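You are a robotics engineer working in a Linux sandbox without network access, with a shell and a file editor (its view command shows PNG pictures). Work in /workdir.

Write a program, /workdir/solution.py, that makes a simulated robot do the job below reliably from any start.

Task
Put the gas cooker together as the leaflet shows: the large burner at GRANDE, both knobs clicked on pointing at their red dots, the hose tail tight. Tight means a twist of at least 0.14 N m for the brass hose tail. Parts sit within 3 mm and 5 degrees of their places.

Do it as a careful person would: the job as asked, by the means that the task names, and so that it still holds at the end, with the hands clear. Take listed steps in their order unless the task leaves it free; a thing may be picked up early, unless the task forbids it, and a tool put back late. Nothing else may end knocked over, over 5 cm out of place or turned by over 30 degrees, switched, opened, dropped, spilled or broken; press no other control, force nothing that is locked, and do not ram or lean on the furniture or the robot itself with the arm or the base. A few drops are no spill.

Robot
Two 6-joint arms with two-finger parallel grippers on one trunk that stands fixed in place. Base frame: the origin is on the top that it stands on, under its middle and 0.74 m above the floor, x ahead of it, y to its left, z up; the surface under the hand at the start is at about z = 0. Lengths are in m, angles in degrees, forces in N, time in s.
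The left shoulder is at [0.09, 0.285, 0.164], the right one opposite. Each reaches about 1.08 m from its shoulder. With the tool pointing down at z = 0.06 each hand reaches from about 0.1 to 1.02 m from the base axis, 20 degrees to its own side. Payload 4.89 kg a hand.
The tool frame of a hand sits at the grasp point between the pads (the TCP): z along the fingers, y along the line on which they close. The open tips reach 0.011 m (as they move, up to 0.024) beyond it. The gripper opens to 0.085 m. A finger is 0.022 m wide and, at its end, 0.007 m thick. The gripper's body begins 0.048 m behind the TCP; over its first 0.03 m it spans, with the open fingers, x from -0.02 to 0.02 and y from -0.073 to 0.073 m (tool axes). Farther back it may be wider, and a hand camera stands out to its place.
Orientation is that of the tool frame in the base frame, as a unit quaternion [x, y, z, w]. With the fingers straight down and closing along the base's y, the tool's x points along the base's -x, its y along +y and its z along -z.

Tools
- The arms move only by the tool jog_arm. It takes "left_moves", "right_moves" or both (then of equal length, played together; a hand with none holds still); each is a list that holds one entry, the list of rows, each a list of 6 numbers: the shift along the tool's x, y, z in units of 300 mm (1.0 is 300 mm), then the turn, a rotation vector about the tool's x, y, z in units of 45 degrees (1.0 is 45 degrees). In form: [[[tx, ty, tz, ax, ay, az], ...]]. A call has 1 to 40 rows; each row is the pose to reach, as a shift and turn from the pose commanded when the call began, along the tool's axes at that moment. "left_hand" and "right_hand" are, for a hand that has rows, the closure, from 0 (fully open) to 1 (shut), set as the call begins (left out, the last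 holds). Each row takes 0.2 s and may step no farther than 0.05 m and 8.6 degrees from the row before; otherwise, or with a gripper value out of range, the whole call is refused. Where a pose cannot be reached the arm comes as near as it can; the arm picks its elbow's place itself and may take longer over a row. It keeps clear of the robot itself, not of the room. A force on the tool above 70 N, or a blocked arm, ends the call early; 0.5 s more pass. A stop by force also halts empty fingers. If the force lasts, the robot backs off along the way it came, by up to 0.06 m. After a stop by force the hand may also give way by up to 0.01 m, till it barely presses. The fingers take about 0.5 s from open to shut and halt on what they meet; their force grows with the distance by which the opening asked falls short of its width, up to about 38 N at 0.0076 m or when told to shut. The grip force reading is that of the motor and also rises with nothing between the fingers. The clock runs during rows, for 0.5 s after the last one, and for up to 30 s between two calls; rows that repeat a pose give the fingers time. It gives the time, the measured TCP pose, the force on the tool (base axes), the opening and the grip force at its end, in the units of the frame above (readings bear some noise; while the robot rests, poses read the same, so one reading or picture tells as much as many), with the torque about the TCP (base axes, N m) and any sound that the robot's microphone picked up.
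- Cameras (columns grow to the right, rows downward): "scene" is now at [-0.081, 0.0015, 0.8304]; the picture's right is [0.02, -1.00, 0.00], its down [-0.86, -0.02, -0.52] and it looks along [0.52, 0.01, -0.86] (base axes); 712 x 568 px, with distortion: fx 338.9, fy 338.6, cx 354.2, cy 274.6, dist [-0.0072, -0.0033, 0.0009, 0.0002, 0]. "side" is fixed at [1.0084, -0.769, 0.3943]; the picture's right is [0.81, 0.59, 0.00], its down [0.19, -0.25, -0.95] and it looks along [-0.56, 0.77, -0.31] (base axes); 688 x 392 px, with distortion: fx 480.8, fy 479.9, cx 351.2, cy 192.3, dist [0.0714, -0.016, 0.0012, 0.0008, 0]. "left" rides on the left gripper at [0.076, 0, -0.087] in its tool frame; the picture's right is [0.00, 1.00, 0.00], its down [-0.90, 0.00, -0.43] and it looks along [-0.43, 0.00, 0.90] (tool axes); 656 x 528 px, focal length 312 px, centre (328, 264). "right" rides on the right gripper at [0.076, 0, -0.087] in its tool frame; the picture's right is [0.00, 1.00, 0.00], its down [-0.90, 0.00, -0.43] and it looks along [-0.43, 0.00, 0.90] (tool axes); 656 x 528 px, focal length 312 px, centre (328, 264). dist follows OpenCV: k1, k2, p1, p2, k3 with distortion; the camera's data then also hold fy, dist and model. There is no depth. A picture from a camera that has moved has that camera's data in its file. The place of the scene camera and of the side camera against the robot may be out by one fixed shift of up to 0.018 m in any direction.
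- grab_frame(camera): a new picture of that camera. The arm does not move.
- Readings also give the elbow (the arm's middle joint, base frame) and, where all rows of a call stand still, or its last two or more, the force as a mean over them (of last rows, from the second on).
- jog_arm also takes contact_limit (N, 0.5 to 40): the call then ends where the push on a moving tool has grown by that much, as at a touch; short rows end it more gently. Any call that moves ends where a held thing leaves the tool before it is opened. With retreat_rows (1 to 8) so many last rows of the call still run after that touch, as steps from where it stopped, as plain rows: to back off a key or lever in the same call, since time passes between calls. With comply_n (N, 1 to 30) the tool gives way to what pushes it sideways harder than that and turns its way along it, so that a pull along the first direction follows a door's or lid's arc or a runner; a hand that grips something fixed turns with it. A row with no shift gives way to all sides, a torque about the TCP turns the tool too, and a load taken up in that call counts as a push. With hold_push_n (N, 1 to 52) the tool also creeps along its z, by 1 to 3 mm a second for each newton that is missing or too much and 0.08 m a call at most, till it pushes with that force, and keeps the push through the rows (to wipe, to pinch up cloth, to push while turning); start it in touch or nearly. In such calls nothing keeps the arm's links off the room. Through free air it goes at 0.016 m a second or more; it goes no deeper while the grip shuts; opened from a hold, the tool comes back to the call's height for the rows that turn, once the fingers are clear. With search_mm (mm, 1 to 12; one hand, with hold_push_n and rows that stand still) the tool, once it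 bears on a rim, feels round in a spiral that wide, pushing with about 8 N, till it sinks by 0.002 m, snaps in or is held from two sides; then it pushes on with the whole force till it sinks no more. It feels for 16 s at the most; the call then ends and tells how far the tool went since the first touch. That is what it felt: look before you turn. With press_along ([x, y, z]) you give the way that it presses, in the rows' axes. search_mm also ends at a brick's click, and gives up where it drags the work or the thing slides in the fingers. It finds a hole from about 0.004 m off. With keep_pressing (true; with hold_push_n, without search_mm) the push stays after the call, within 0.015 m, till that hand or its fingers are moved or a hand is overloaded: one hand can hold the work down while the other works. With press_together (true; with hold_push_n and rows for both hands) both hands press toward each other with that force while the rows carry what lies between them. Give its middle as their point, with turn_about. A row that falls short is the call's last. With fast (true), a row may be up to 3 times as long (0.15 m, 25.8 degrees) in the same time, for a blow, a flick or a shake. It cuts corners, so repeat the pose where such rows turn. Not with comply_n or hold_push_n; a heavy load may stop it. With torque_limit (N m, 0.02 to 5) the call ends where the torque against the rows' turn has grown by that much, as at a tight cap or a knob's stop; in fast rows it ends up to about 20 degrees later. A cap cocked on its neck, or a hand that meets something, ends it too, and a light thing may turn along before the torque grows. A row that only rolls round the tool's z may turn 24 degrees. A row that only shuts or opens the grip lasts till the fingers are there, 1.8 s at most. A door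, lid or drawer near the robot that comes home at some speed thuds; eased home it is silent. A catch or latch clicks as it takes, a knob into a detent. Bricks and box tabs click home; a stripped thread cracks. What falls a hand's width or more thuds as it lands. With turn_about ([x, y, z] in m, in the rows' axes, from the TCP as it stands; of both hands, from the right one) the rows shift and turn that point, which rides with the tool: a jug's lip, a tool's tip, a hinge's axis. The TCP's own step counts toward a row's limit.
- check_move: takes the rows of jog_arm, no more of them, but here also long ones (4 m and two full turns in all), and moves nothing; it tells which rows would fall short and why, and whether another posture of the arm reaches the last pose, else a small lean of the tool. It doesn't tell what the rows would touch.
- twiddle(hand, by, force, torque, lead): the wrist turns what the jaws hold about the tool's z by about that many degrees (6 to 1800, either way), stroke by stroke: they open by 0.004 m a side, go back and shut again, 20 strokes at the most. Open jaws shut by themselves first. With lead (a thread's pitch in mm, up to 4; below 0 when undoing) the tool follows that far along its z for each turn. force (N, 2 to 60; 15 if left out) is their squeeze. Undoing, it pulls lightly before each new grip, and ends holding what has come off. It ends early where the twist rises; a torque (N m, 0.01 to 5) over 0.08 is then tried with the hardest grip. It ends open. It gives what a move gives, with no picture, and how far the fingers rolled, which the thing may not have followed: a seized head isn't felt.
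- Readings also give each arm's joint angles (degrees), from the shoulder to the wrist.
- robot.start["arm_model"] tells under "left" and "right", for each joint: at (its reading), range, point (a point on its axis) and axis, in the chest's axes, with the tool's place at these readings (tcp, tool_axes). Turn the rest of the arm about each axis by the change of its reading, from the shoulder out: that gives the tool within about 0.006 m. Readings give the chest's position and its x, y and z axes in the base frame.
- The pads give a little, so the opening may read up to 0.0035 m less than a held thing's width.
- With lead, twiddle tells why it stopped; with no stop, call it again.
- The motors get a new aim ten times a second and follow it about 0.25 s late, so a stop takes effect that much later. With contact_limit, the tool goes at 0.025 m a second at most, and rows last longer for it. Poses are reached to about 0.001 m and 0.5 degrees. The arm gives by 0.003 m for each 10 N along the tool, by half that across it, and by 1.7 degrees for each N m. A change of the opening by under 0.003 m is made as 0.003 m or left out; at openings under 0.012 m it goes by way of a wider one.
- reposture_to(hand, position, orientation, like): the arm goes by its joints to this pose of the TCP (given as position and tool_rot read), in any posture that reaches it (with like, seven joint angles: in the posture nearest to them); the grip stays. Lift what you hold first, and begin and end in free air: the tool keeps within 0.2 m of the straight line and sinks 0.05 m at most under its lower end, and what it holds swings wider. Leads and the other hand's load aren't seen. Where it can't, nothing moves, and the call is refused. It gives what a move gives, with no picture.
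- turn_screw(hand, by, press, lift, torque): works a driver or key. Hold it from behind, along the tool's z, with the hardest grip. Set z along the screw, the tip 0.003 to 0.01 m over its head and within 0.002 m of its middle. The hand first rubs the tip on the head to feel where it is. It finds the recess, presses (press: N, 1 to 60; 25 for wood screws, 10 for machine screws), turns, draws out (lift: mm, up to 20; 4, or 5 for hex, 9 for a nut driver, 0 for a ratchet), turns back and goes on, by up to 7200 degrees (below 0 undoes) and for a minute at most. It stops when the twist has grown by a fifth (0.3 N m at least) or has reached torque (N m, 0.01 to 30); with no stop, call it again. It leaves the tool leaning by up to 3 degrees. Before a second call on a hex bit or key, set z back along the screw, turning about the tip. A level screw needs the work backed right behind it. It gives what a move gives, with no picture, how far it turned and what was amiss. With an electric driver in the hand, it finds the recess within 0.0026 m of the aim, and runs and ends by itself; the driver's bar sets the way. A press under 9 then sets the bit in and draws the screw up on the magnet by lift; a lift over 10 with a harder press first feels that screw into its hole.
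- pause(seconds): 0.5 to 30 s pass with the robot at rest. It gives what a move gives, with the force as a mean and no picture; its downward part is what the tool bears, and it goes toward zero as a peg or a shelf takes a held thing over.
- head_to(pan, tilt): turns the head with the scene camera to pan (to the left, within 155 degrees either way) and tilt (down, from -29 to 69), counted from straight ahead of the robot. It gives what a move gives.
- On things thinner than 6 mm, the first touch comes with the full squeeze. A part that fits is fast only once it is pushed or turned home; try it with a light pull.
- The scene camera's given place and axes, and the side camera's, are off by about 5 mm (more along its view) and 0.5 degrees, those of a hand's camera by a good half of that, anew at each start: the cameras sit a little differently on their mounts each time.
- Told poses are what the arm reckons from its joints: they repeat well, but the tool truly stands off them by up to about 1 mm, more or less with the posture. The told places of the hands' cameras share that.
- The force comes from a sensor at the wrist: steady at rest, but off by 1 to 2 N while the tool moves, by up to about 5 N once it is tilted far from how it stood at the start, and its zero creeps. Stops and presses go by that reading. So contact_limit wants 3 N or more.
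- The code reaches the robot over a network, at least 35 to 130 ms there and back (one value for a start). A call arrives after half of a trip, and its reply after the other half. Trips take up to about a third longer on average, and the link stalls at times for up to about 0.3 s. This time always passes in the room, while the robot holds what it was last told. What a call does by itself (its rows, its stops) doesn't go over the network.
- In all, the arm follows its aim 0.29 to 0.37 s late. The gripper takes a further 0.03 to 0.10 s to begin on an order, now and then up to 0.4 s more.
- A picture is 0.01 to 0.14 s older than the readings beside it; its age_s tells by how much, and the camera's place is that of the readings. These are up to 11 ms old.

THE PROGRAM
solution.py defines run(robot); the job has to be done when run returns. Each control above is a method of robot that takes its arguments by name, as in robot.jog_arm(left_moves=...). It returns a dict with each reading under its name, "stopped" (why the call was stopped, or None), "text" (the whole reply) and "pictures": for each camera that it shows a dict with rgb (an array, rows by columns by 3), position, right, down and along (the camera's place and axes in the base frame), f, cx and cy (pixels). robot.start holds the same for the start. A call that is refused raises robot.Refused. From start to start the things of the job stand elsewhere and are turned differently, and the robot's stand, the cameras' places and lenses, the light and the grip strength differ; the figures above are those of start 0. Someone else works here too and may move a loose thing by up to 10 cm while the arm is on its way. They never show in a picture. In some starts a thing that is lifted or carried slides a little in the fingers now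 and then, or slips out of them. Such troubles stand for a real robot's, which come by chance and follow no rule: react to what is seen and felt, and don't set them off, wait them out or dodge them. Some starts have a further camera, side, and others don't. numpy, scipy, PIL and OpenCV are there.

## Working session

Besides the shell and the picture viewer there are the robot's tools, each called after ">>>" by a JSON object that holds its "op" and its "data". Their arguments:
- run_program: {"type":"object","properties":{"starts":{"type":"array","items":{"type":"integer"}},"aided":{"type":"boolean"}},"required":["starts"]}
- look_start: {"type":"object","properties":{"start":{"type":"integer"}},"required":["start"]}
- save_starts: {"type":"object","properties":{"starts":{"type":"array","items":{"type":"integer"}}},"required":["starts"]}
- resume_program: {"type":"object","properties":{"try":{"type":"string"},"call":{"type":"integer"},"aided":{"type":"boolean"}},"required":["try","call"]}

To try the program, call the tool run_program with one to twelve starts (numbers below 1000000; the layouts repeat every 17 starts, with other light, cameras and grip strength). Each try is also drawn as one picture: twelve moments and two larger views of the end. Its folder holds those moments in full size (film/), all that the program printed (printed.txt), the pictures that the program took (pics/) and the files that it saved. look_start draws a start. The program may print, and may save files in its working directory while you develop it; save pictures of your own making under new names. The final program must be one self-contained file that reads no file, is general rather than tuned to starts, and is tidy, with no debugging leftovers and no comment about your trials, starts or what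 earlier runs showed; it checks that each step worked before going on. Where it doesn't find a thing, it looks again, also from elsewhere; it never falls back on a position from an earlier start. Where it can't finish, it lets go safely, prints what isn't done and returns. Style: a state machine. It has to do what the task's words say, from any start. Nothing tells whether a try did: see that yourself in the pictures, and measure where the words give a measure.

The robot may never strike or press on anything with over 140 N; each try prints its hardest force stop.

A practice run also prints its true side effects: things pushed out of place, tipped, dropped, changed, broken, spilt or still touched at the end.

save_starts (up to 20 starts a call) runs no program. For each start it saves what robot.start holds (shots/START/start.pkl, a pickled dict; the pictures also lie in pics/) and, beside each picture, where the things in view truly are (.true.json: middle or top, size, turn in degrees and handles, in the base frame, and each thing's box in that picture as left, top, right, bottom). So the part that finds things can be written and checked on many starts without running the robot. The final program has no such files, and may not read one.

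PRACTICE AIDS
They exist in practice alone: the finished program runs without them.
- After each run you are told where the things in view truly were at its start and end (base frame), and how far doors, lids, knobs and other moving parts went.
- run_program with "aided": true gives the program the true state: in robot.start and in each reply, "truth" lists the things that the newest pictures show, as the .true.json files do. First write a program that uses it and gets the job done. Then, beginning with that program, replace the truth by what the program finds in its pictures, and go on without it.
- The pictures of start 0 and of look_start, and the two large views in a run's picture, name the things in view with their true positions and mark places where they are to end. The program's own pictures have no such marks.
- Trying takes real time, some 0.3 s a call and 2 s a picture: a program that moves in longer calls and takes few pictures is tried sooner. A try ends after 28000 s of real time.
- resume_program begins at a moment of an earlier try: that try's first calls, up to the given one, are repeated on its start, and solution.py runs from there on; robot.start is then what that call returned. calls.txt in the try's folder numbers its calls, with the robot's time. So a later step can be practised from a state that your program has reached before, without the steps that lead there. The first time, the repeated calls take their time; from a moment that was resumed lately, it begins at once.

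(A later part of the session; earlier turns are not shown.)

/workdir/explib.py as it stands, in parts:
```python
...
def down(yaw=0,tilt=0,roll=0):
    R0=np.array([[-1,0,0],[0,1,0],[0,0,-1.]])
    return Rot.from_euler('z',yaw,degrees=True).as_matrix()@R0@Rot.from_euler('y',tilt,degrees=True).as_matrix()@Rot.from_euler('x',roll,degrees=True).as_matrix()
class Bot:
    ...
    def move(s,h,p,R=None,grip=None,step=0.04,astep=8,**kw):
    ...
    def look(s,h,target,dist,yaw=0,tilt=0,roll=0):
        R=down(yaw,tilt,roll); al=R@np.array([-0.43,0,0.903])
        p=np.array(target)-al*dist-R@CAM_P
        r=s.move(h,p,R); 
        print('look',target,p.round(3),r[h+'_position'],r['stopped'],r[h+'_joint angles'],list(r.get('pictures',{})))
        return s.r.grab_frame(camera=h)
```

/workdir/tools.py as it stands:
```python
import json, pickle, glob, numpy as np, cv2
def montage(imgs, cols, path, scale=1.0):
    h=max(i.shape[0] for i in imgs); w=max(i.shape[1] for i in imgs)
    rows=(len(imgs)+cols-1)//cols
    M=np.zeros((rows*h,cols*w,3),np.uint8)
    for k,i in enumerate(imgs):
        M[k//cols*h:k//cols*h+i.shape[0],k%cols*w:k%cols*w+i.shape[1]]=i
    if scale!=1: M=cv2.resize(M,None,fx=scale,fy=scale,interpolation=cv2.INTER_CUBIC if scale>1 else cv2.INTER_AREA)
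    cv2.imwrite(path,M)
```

View /workdir/view/a.png

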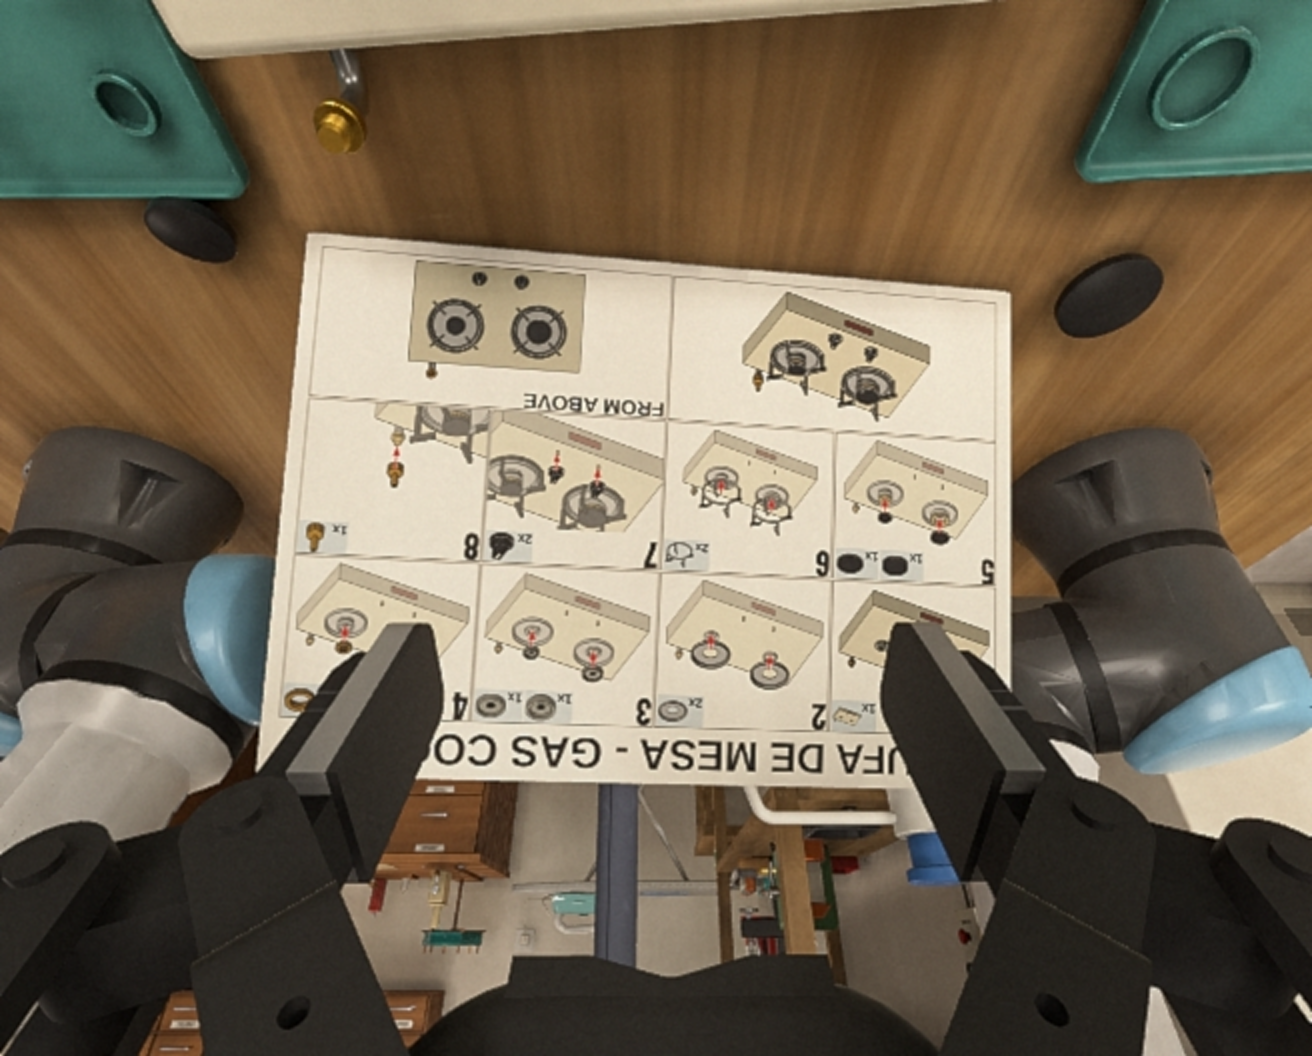

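View /workdir/view/b.png

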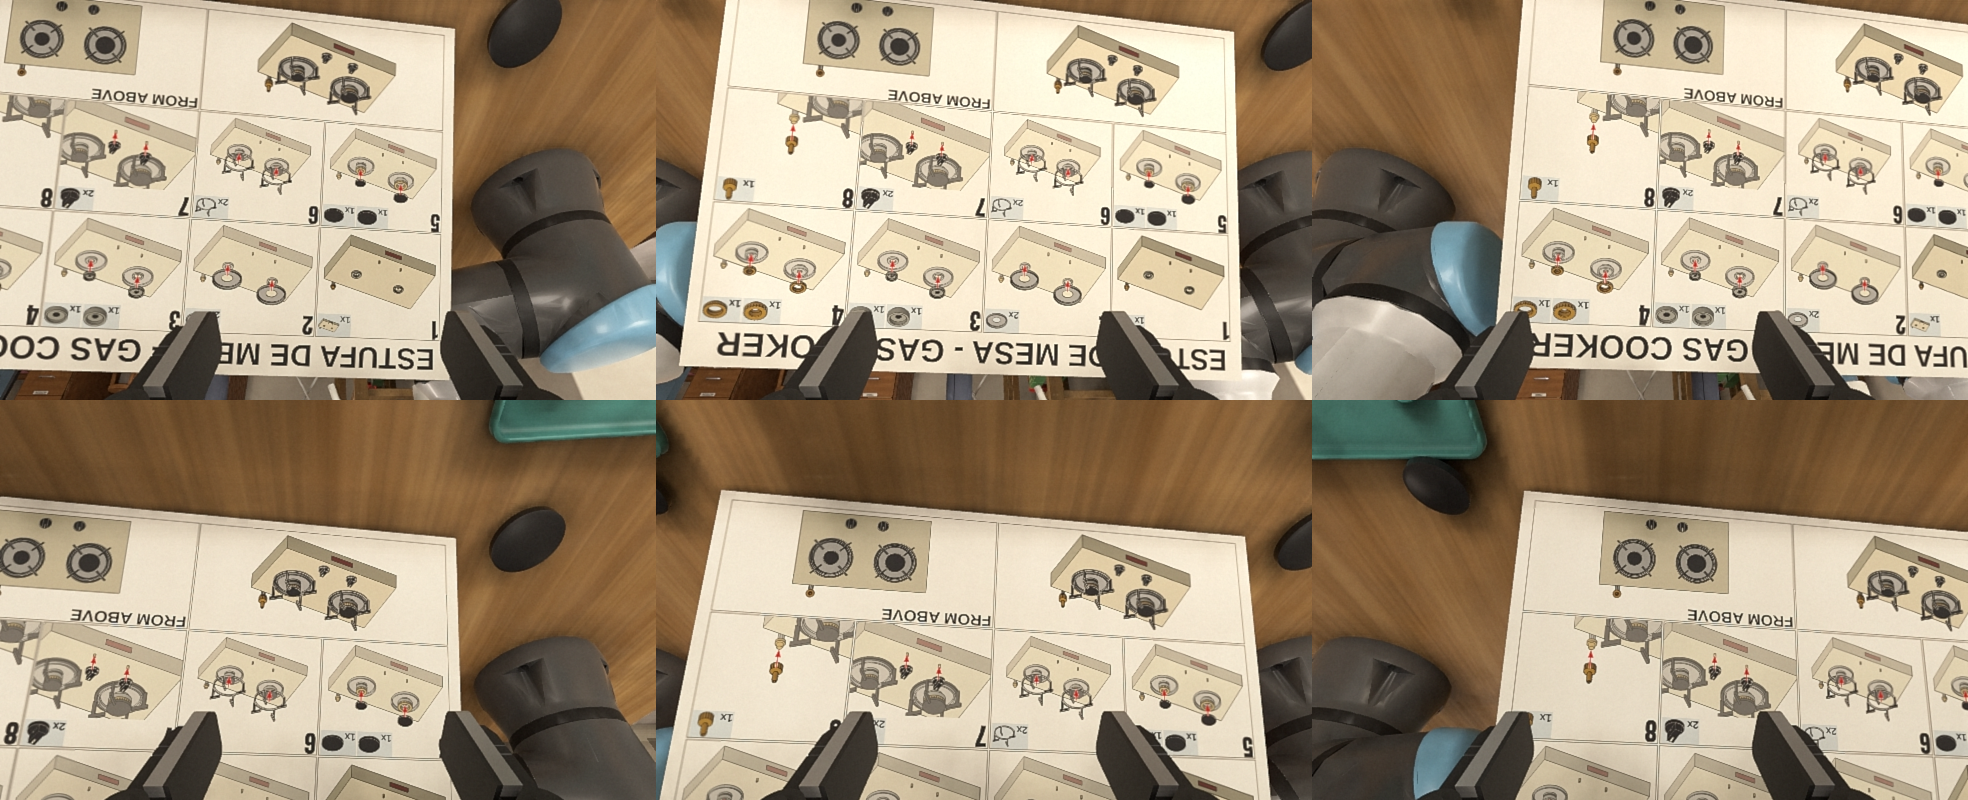

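```bash
cd /workdir; cat explib.py > solution.py; cat >> solution.py <<'E'
def run(robot):
    b=Bot(robot)
    # left hand: parts
    def lk(h,t,d,yaw=0,tilt=0): b.look(h,t,d,yaw,tilt)
    lk('left',[0.557,0.34,0.01],0.16,0,0)
    lk('left',[0.627,0.278,0.023],0.15,0,0)
    lk('left',[0.605,0.22,0.015],0.15,0,0)
    lk('left',[0.504,0.243,0.016],0.15,0,0)
    lk('left',[0.443,0.225,0.012],0.15,0,0)
    lk('left',[0.405,0.344,0.031],0.18,0,0)
    b.move('left',[0.5,0.3,0.2],down(0))
    lk('left',[0.61,0.27,0.02],0.2,0,-35)
    lk('left',[0.48,0.23,0.02],0.2,0,-35)
    b.move('left',[0.5,0.4,0.3],down(0))
    lk('right',[0.5,-0.03,0.06],0.34,0,25)
    lk('right',[0.49,-0.11,0.06],0.15,0,0)
    lk('right',[0.48,0.06,0.06],0.15,0,0)
    lk('right',[0.59,-0.02,0.06],0.15,0,0)
    lk('right',[0.59,-0.02,0.06],0.19,0,-35)
    lk('right',[0.49,-0.11,0.06],0.19,0,-35)
    b.move('right',[0.5,-0.28,0.2],down(0))
    lk('right',[0.535,-0.276,0.017],0.15,0,0)
    lk('right',[0.453,-0.28,0.012],0.15,0,0)
    lk('right',[0.42,-0.40,0.03],0.2,0,-35)
    b.move('right',[0.5,-0.28,0.25],down(90))
    b.move('right',[0.5,-0.03,0.25],down(175))
    lk('right',[0.59,-0.02,0.06],0.15,180,0)
    lk('right',[0.38,0.10,0.06],0.15,180,0)
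    b.move('right',[0.42,0.05,0.25],down(180,-30))
    lk('right',[0.25,0.05,0.05],0.15,180,-20)
    b.move('right',[0.42,0.05,0.25],down(180,-30))
E
python3 -c "
from tools import *
i=cv2.imread('runs/003_start0/pics/012_right.png')[::-1,::-1]
cv2.imwrite('view/a.png',cv2.resize(i[150:528,60:640],None,fx=3,fy=3,interpolation=cv2.INTER_CUBIC))
"
```

```text
(no output)
```

View /workdir/view/a.png

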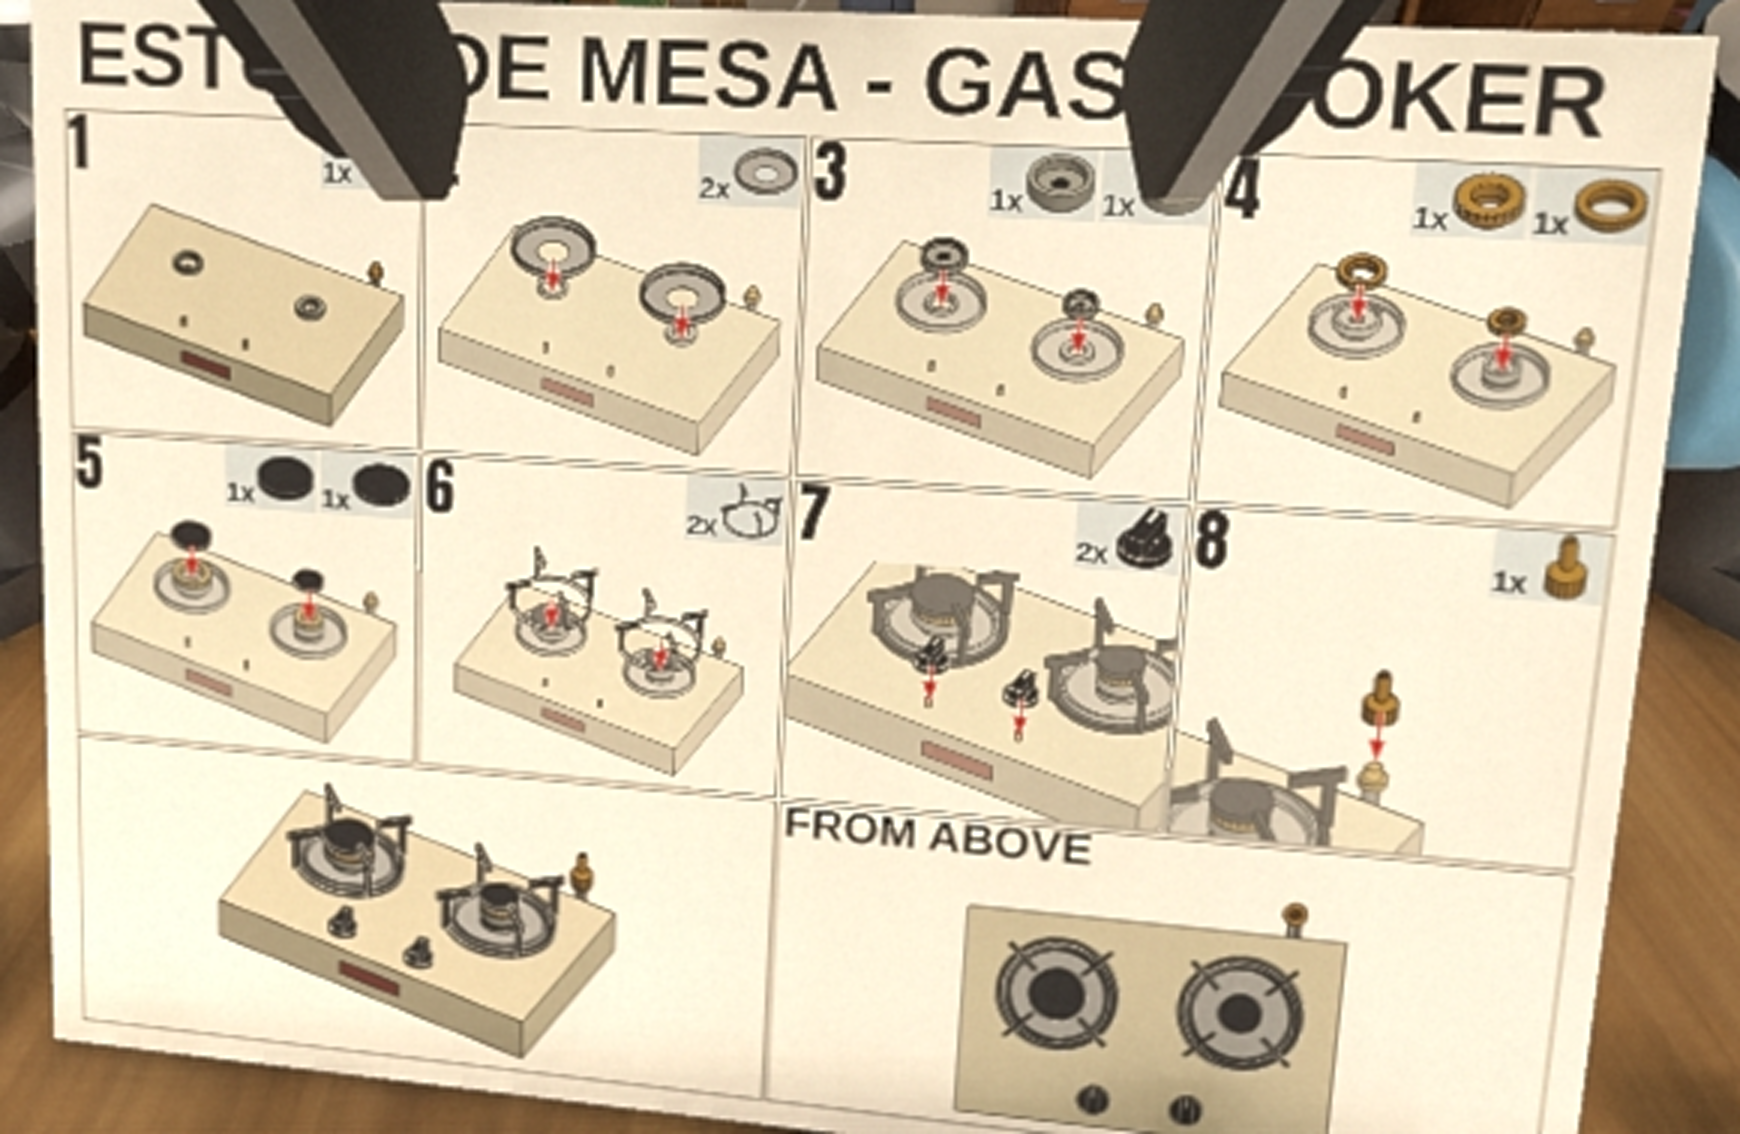

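>>> {"op": "run_program", "data": {"starts": [0]}}

```text
start 0: the program ran to its end; ended at 53 s after 47 calls; force stops 0; side effects: none; picture: runs/004_start0/film.png
truly, at the start (base frame, m): gas cooker body middle [0.502, -0.023, 0.04], turned 93.0 degrees; steel drip dish middle [0.573, -0.389, 0.01], turned 93.0 degrees; large burner head middle [0.535, -0.276, 0.017], turned 93.0 degrees; large brass flame ring middle [0.453, -0.28, 0.012], turned 93.0 degrees; large black burner cap middle [0.258, -0.308, 0.007], turned -151.0 degrees; black pan support middle [0.422, -0.401, 0.031], turned 93.0 degrees; steel drip dish middle [0.557, 0.34, 0.01], turned 90.0 degrees; small burner head middle [0.504, 0.243, 0.016], turned -57.0 degrees; small brass flame ring middle [0.443, 0.225, 0.012], turned 90.0 degrees; small black burner cap middle [0.302, 0.229, 0.009], turned 156.0 degrees; black pan support middle [0.405, 0.344, 0.031], turned 90.0 degrees; black cooker knob middle [0.615, -0.266, 0.015], turned 73.0 degrees; black cooker knob middle [0.605, 0.22, 0.015], turned 110.0 degrees; brass hose tail middle [0.627, 0.278, 0.023], turned 90.0 degrees; small burner tray middle [0.485, 0.3, 0.007], turned 90.0 degrees; gas cooker leaflet middle [0.182, -0.032, 0.133], turned 85.0 degrees
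truly, at the end (base frame, m): gas cooker body middle [0.502, -0.023, 0.04], turned 93.0 degrees; steel drip dish middle [0.573, -0.389, 0.01], turned 93.0 degrees; large burner head middle [0.535, -0.276, 0.017], turned 93.0 degrees; large brass flame ring middle [0.453, -0.28, 0.012], turned 93.0 degrees; large black burner cap middle [0.258, -0.308, 0.007], turned -151.0 degrees; black pan support middle [0.422, -0.401, 0.031], turned 93.0 degrees; steel drip dish middle [0.557, 0.34, 0.01], turned 90.0 degrees; small burner head middle [0.504, 0.243, 0.016], turned -57.0 degrees; small brass flame ring middle [0.443, 0.225, 0.012], turned 90.0 degrees; small black burner cap middle [0.302, 0.229, 0.009], turned 156.0 degrees; black pan support middle [0.405, 0.344, 0.031], turned 90.0 degrees; black cooker knob middle [0.615, -0.266, 0.015], turned 73.0 degrees; black cooker knob middle [0.605, 0.22, 0.015], turned 110.0 degrees; brass hose tail middle [0.627, 0.278, 0.023], turned 90.0 degrees; gas cooker leaflet middle [0.196, -0.034, 0.133], turned 89.0 degrees; small burner tray middle [0.485, 0.3, 0.007], turned 90.0 degrees
look [0.557, 0.34, 0.01] [0.564 0.34  0.067] [0.5638, 0.3402, 0.0681] None [-6.2, 14.2, 0.0, 118.6, 132.8, 90.0, -6.3] []
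look [0.627, 0.278, 0.023] [0.638 0.278 0.071] [0.6391, 0.2777, 0.071] None [0.8, 23.8, 0.0, 103.9, 127.6, 90.1, 0.8] []
look [0.605, 0.22, 0.015] [0.616 0.22  0.063] [0.6164, 0.2205, 0.0629] None [6.7, 23.8, 0.0, 105.3, 129.2, 90.1, 6.6] []
look [0.504, 0.243, 0.016] [0.516 0.243 0.064] [0.5151, 0.2428, 0.0648] None [5.3, 11.9, 0.0, 122.3, 134.3, 90.0, 5.3] []
look [0.443, 0.225, 0.012] [0.454 0.225 0.06 ] [0.4552, 0.2248, 0.0608] None [8.6, 6.6, 0.0, 129.7, 136.4, 90.1, 8.6] []
look [0.405, 0.344, 0.031] [0.404 0.344 0.107] [0.4031, 0.3439, 0.1059] None [-10.0, -12.5, 0.0, 138.6, 126.1, 89.8, -10.1] []
look [0.61, 0.27, 0.02] [0.548 0.27  0.091] [0.5489, 0.2705, 0.0915] None [2.6, 12.4, 0.0, 139.7, 187.0, 91.7, 2.2] []
look [0.48, 0.23, 0.02] [0.418 0.23  0.091] [0.4177, 0.2306, 0.0905] None [13.4, 1.6, 0.0, 153.9, 189.8, 97.8, 11.2] []
look [0.5, -0.03, 0.06] [ 0.529 -0.03   0.289] [0.5294, -0.0301, 0.2894] None [23.2, 27.3, 0.0, 61.7, 65.8, 80.7, 21.2] []
look [0.49, -0.11, 0.06] [ 0.501 -0.11   0.108] [0.5008, -0.1089, 0.1083] None [20.7, 13.9, 0.0, 111.4, 125.4, 89.7, 20.9] []
look [0.48, 0.06, 0.06] [0.492 0.06  0.108] [0.4912, 0.0599, 0.1071] None [36.1, 26.8, 0.0, 92.9, 119.6, 90.1, 35.9] []
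look [0.59, -0.02, 0.06] [ 0.601 -0.02   0.108] [0.6017, -0.0204, 0.1088] None [24.8, 30.0, 0.0, 87.6, 117.5, 89.8, 25.1] []
look [0.59, -0.02, 0.06] [ 0.537 -0.02   0.126] [0.5371, -0.0203, 0.126] None [35.0, 21.1, 0.0, 116.1, 167.2, 109.5, 29.8] []
look [0.49, -0.11, 0.06] [ 0.437 -0.11   0.126] [0.4372, -0.1092, 0.126] None [32.4, 6.3, 0.0, 136.9, 173.9, 107.8, 27.4] []
look [0.535, -0.276, 0.017] [ 0.546 -0.276  0.065] [0.5471, -0.2766, 0.0652] None [1.2, 14.3, 0.0, 118.9, 133.1, 90.2, 1.5] []
look [0.453, -0.28, 0.012] [ 0.464 -0.28   0.06 ] [0.4653, -0.28, 0.0595] None [0.9, 5.2, 0.0, 131.6, 137.0, 90.2, 0.7] []
look [0.42, -0.4, 0.03] [ 0.358 -0.4    0.101] [0.3923, -0.3609, 0.0873] None [-19.7, -21.6, 0.0, 158.9, 159.7, 82.0, -18.2] []
look [0.59, -0.02, 0.06] [ 0.578 -0.02   0.108] [0.578, -0.0188, 0.1084] None [25.8, 27.7, 0.0, 91.4, 119.3, 89.7, -154.1] []
look [0.38, 0.1, 0.06] [0.368 0.1   0.108] [0.3687, 0.0994, 0.109] None [46.4, 21.6, 0.0, 100.5, 122.3, 89.8, -133.6] []
look [0.25, 0.05, 0.05] [0.256 0.05  0.099] [0.2552, 0.0498, 0.1024] None [45.0, 14.7, 0.0, 109.7, 110.0, 75.5, -136.6] []
```

```bash
cd /workdir; python3 -c "
from tools import *
fs=sorted(glob.glob('runs/004_start0/pics/*_left.png'))[1:]+sorted(glob.glob('runs/004_start0/pics/*_right.png'))[1:]
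print(fs)
ims=[cv2.imread(f)[110:400,170:490] for f in fs]
montage(ims[:8],4,'view/a.png',1.5)
montage(ims[9:],4,'view/b.png',1.5)
cv2.imwrite('view/c.png',cv2.resize(cv2.imread(fs[8]),None,fx=2,fy=2,interpolation=cv2.INTER_CUBIC))
"
```

```text
['runs/004_start0/pics/002_left.png', 'runs/004_start0/pics/004_left.png', 'runs/004_start0/pics/007_left.png', 'runs/004_start0/pics/009_left.png', 'runs/004_start0/pics/011_left.png', 'runs/004_start0/pics/013_left.png', 'runs/004_start0/pics/017_left.png', 'runs/004_start0/pics/019_left.png', 'runs/004_start0/pics/023_right.png', 'runs/004_start0/pics/025_right.png', 'runs/004_start0/pics/028_right.png', 'runs/004_start0/pics/030_right.png', 'runs/004_start0/pics/032_right.png', 'runs/004_start0/pics/035_right.png', 'runs/004_start0/pics/038_right.png', 'runs/004_start0/pics/041_right.png', 'runs/004_start0/pics/043_right.png', 'runs/004_start0/pics/048_right.png', 'runs/004_start0/pics/051_right.png', 'runs/004_start0/pics/055_right.png']
```

View /workdir/view/a.png

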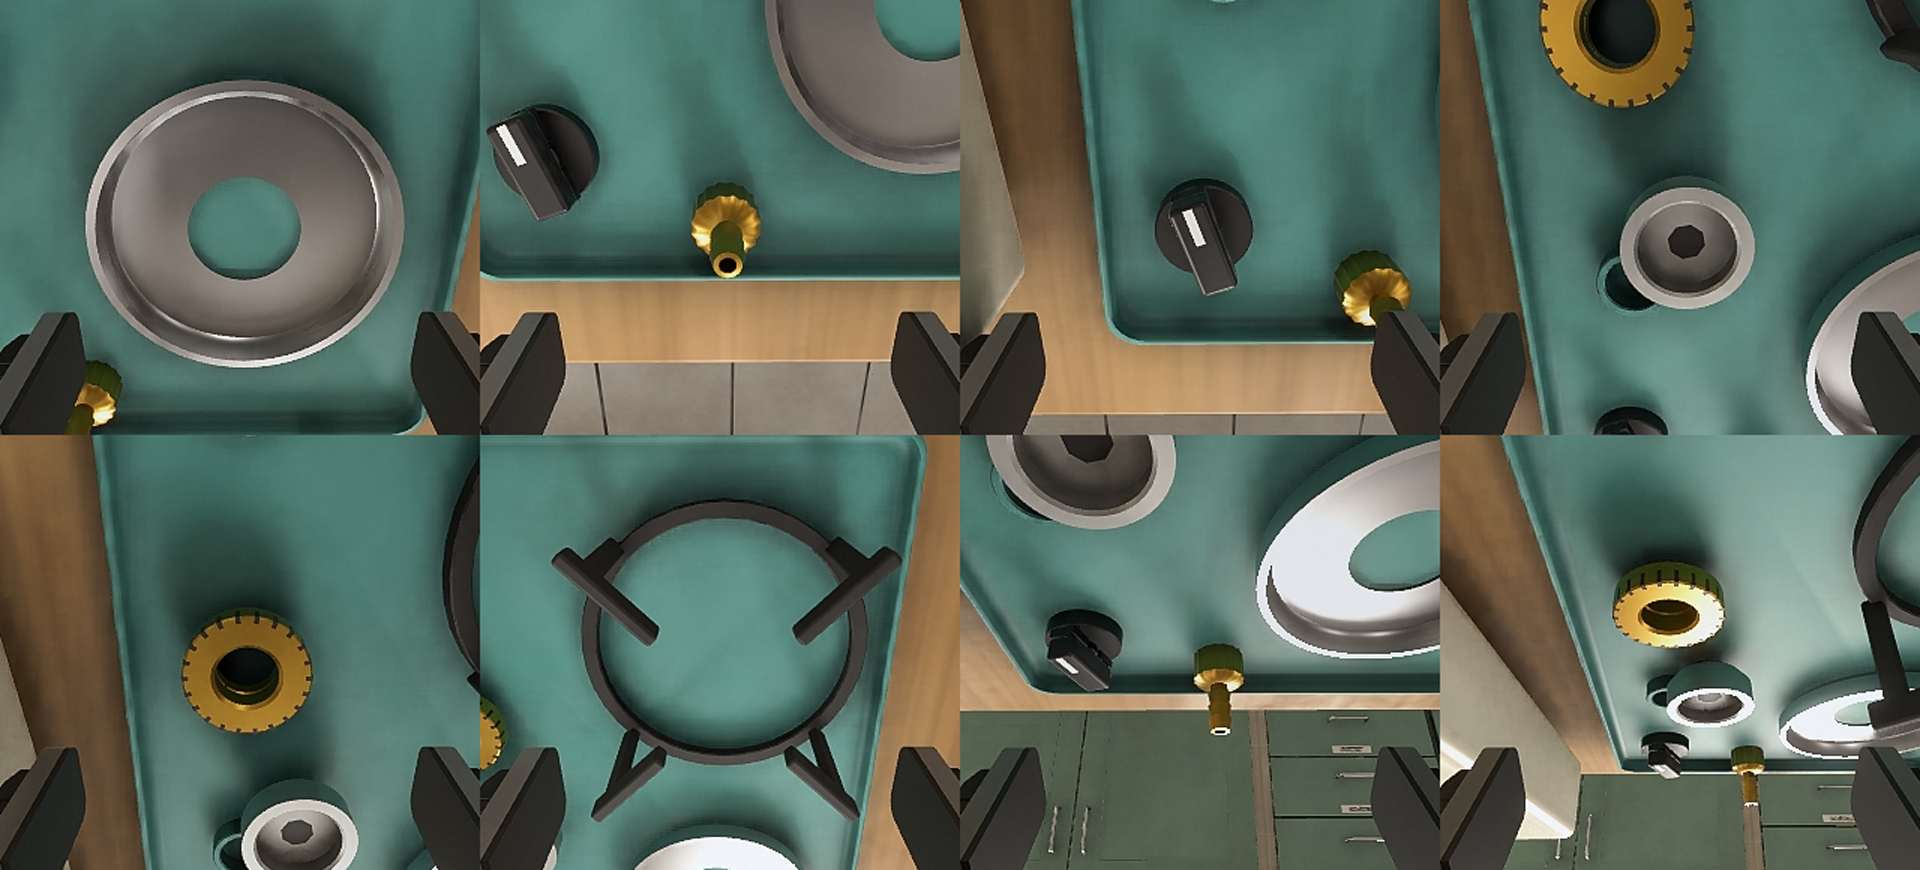

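View /workdir/view/b.png

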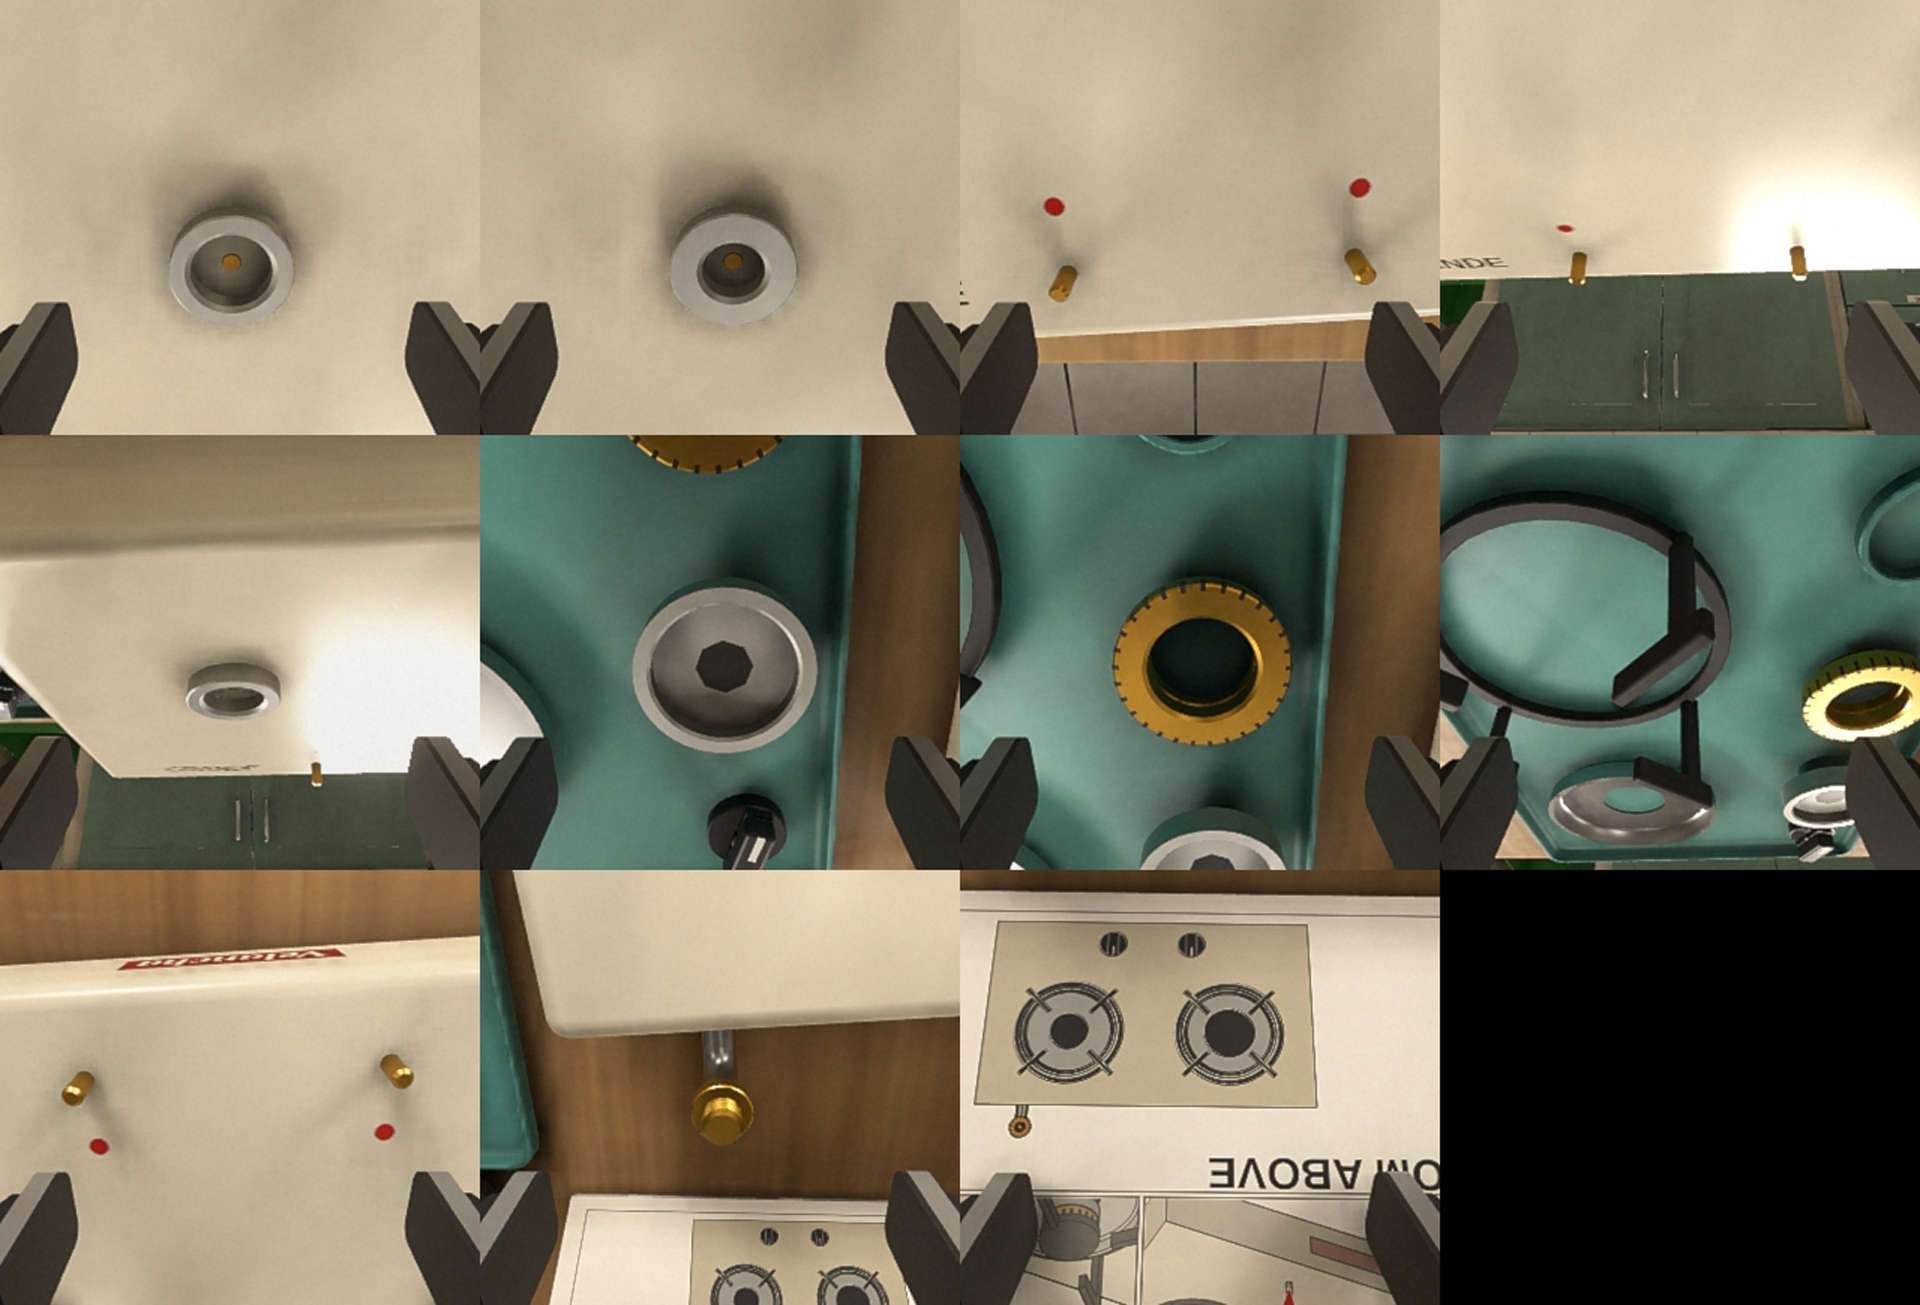

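```bash
cd /workdir; cat > explib.py <<'E'
import numpy as np, cv2, pickle
from scipy.spatial.transform import Rotation as Rot
np.set_printoptions(precision=4,suppress=True,linewidth=200)
CAM_P=np.array([0.076,0,-0.087]); 
def down(yaw=0,tilt=0,roll=0):
    R0=np.array([[-1,0,0],[0,1,0],[0,0,-1.]])
    return Rot.from_euler('z',yaw,degrees=True).as_matrix()@R0@Rot.from_euler('y',tilt,degrees=True).as_matrix()@Rot.from_euler('x',roll,degrees=True).as_matrix()
def tip(w): return 0.011+np.sqrt(0.0568**2-(0.037-(0.085-w)/2)**2)-0.0431
class Bot:
    def __init__(s,robot):
        s.r=robot; s.last=robot.start; s.cmd={h:s.pose(h) for h in ('left','right')}; s.shots=[]
    def pose(s,h): return np.array(s.last[h+'_position']),Rot.from_quat(s.last[h+'_tool_rot']).as_matrix()
    def sync(s,h): s.cmd[h]=s.pose(h)
    def err(s,h):
        p,R=s.pose(h); return 'err',((p-s.cmd[h][0])*1000).round(1),Rot.from_matrix(R@s.cmd[h][1].T).as_rotvec(degrees=True).round(2)
    def move(s,h,p=None,R=None,grip=None,step=0.04,astep=8,hold=0,**kw):
        p0,R0=s.cmd[h]
        if R is None: R=R0
        if p is None: p=p0
        d=R0.T@(np.array(p)-p0); rv=Rot.from_matrix(R0.T@R).as_rotvec(degrees=True)
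        n=int(max(1,np.ceil(np.linalg.norm(d)/step),np.ceil(np.linalg.norm(rv)/astep)))
        rows=[list(d*k/n/0.3)+list(rv*k/n/45) for k in range(1,n+1)]
        rows+=[rows[-1]]*hold
        a={h+'_moves':[rows]}
        if grip is not None: a[h+'_hand']=1-grip/0.085
        s.last=s.r.jog_arm(**a,**kw); s.cmd[h]=(np.array(p,float),R)
        if s.last['stopped'] or 'out of reach' in s.last['text']:
            print('STOP',s.last['stopped'],[l for l in s.last['text'].split('\n') if 'reach' in l]); s.sync(h)
        return s.last
    def pause(s,t=0.5): s.last=s.r.pause(seconds=t); return s.last
    def state(s,h): 
        r=s.last; return r[h+'_position'],'F',r[h+'_force'],'T',r[h+'_wrist_torque'],'w',r[h+'_width'],r[h+'_grip_force'],[l for l in r['text'].split('\n') if not l.startswith(('left_','right_','chest','head pan','t:'))]
    def snap(s,h,tag=''):
        r=s.r.grab_frame(camera=h); pic=r['pictures'][h]
        s.shots.append(dict(pic=pic,hand=h,tag=tag,read={k:v for k,v in s.last.items() if k!='pictures'},keys=list(r)))
        return pic
    def look(s,h,target,dist,yaw=0,tilt=0,roll=0,tag=''):
        R=down(yaw,tilt,roll); al=R@np.array([-0.43,0,0.903])
        p=np.array(target)-al*dist-R@CAM_P
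        s.move(h,p,R,hold=2)
        return s.snap(h,tag)
    def save(s): pickle.dump(s.shots,open('shots.pkl','wb'))
E
cat explib.py > solution.py; cat >> solution.py <<'E'
def run(robot):
    b=Bot(robot)
    h='right'
    for p,y in (([0.5,-0.2,0.2],0),([0.5,-0.2,0.15],0),([0.502,-0.2,0.15],0),([0.5025,-0.2,0.15],0),([0.55,-0.1,0.15],60)):
        b.move(h,p,down(y)); print(b.err(h))
        b.pause(); print('  ',b.err(h))
        b.pause(); print('  ',b.err(h))
    for y in (0,-80,0,90,170):
        b.look(h,[0.53,-0.03,0.06],0.22,y,0,tag='cal'); print(b.err(h))
        b.look(h,[0.53,-0.03,0.06],0.28,y,20,tag='cal'); print(b.err(h))
        b.look(h,[0.49,-0.11,0.06],0.15,y,0,tag='sockL'); print(b.err(h))
        b.look(h,[0.48,0.06,0.06],0.15,y,0,tag='sockS'); print(b.err(h))
        b.look(h,[0.60,-0.02,0.06],0.15,y,0,tag='spin'); print(b.err(h))
    b.look(h,[0.385,0.10,0.06],0.15,170,0,tag='inlet')
    b.look(h,[0.385,0.10,0.06],0.15,90,0,tag='inlet')
    b.look(h,[0.385,0.10,0.06],0.17,90,-25,tag='inlet')
    b.move(h,[0.5,-0.05,0.2],down(0))
    for w in (0.085,0.06,0.04,0.02,0.0):
        b.move(h,[0.52,-0.03,0.095],down(0),grip=w,hold=3); b.snap(h,'fing'); print(b.state(h))
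        b.move(h,[0.52,-0.03,0.06],contact_limit=4,step=0.002); print(w,b.state(h),b.last[h+'_position'][2]-tip(w))
        b.pause(); print(b.state(h))
        b.move(h,[0.52,-0.03,0.095],down(0),hold=3); print(b.err(h))
    b.move(h,[0.5,-0.05,0.2],down(0))
    print(b.shots[0]['keys'])
    b.save()
E
```

```text
(no output)
```

>>> {"op": "run_program", "data": {"starts": [0]}}

```text
start 0: the program ran to its end; ended at 128 s after 98 calls; force stops 0; side effects: none; picture: runs/005_start0/film.png
truly, at the start (base frame, m): gas cooker body middle [0.502, -0.023, 0.04], turned 93.0 degrees; steel drip dish middle [0.573, -0.389, 0.01], turned 93.0 degrees; large burner head middle [0.535, -0.276, 0.017], turned 93.0 degrees; large brass flame ring middle [0.453, -0.28, 0.012], turned 93.0 degrees; large black burner cap middle [0.258, -0.308, 0.007], turned -151.0 degrees; black pan support middle [0.422, -0.401, 0.031], turned 93.0 degrees; steel drip dish middle [0.557, 0.34, 0.01], turned 90.0 degrees; small burner head middle [0.504, 0.243, 0.016], turned -57.0 degrees; small brass flame ring middle [0.443, 0.225, 0.012], turned 90.0 degrees; small black burner cap middle [0.302, 0.229, 0.009], turned 156.0 degrees; black pan support middle [0.405, 0.344, 0.031], turned 90.0 degrees; black cooker knob middle [0.615, -0.266, 0.015], turned 73.0 degrees; black cooker knob middle [0.605, 0.22, 0.015], turned 110.0 degrees; brass hose tail middle [0.627, 0.278, 0.023], turned 90.0 degrees; small burner tray middle [0.485, 0.3, 0.007], turned 90.0 degrees; gas cooker leaflet middle [0.182, -0.032, 0.133], turned 85.0 degrees
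truly, at the end (base frame, m): gas cooker body middle [0.502, -0.023, 0.04], turned 93.0 degrees; steel drip dish middle [0.573, -0.389, 0.01], turned 93.0 degrees; large burner head middle [0.535, -0.276, 0.017], turned 93.0 degrees; large brass flame ring middle [0.453, -0.28, 0.012], turned 93.0 degrees; large black burner cap middle [0.258, -0.308, 0.007], turned -151.0 degrees; black pan support middle [0.422, -0.401, 0.031], turned 93.0 degrees; steel drip dish middle [0.557, 0.34, 0.01], turned 90.0 degrees; small burner head middle [0.504, 0.243, 0.016], turned -57.0 degrees; small brass flame ring middle [0.443, 0.225, 0.012], turned 90.0 degrees; small black burner cap middle [0.302, 0.229, 0.009], turned 156.0 degrees; black pan support middle [0.405, 0.344, 0.031], turned 90.0 degrees; black cooker knob middle [0.615, -0.266, 0.015], turned 73.0 degrees; black cooker knob middle [0.605, 0.22, 0.015], turned 110.0 degrees; brass hose tail middle [0.627, 0.278, 0.023], turned 90.0 degrees; gas cooker leaflet middle [0.182, -0.032, 0.133], turned 85.0 degrees; small burner tray middle [0.485, 0.3, 0.007], turned 90.0 degrees
0.0, ["right joints allow a turn about the tool's z of: [140.0, -200.0]"])
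STOP stopped in row 6 (right hand): the force on the tool changed by as much as was asked; the commanded pose now lies on the row's line, as far along as the tool got []
0.04 ([0.5199, -0.0304, 0.088], 'F', [1.0, 0.0, 1.0], 'T', [-0.08, 0.1, 0.0], 'w', 0.0403, 0.5, ["right joints allow a turn about the tool's z of: [140.0, -200.0]", "stopped in row 6 (right hand): the force on the tool changed by as much as was asked; the commanded pose now lies on the row's line, as far along as the tool got"]) 0.06518197017372163
([0.5198, -0.0303, 0.088], 'F', [1.0, -0.1, 0.5], 'T', [-0.02, 0.13, 0.0], 'w', 0.0403, 0.6, [])
('err', array([-0.4, -0.3, -0.3]), array([ 0.11, -0.11, -0.11]))
([0.5196, -0.0303, 0.0947], 'F', [-0.2, 0.1, -0.5], 'T', [-0.04, -0.02, -0.01], 'w', 0.0199, 0.0, ["right joints allow a turn about the tool's z of: [140.0, -200.0]"])
STOP stopped in row 6 (right hand): the force on the tool changed by as much as was asked; the commanded pose now lies on the row's line, as far along as the tool got []
0.02 ([0.5197, -0.0303, 0.0897], 'F', [-0.2, 0.3, 0.8], 'T', [-0.06, 0.0, -0.03], 'w', 0.0204, 0.1, ["right joints allow a turn about the tool's z of: [140.0, -200.0]", "stopped in row 6 (right hand): the force on the tool changed by as much as was asked; the commanded pose now lies on the row's line, as far along as the tool got"]) 0.06517853763810051
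([0.5197, -0.0302, 0.0898], 'F', [-0.2, 0.5, 0.3], 'T', [-0.07, 0.0, -0.03], 'w', 0.0199, 0.1, [])
('err', array([-0.3,  0. , -0.2]), array([ 0.11, -0.11, -0.11]))
([0.5197, -0.0293, 0.0947], 'F', [0.1, 0.3, -0.3], 'T', [-0.07, 0.01, -0.04], 'w', 0.0, 28.6, ["right joints allow a turn about the tool's z of: [140.0, -200.0]"])
STOP stopped in row 6 (right hand): the force on the tool changed by as much as was asked; the commanded pose now lies on the row's line, as far along as the tool got []
0.0 ([0.5201, -0.0294, 0.0896], 'F', [0.4, 0.0, 0.8], 'T', [0.0, 0.03, 0.0], 'w', 0.0, 28.8, ["right joints allow a turn about the tool's z of: [140.0, -200.0]", "stopped in row 6 (right hand): the force on the tool changed by as much as was asked; the commanded pose now lies on the row's line, as far along as the tool got"]) 0.0651669123433011
([0.5201, -0.0294, 0.0896], 'F', [0.4, 0.1, -0.1], 'T', [-0.01, 0.04, -0.01], 'w', 0.0, 28.6, [])
('err', array([-0.3, -0.1, -0.3]), array([-0.46, -0.11, -0.11]))
['stopped', 'text', 'taken', 'pictures']
```

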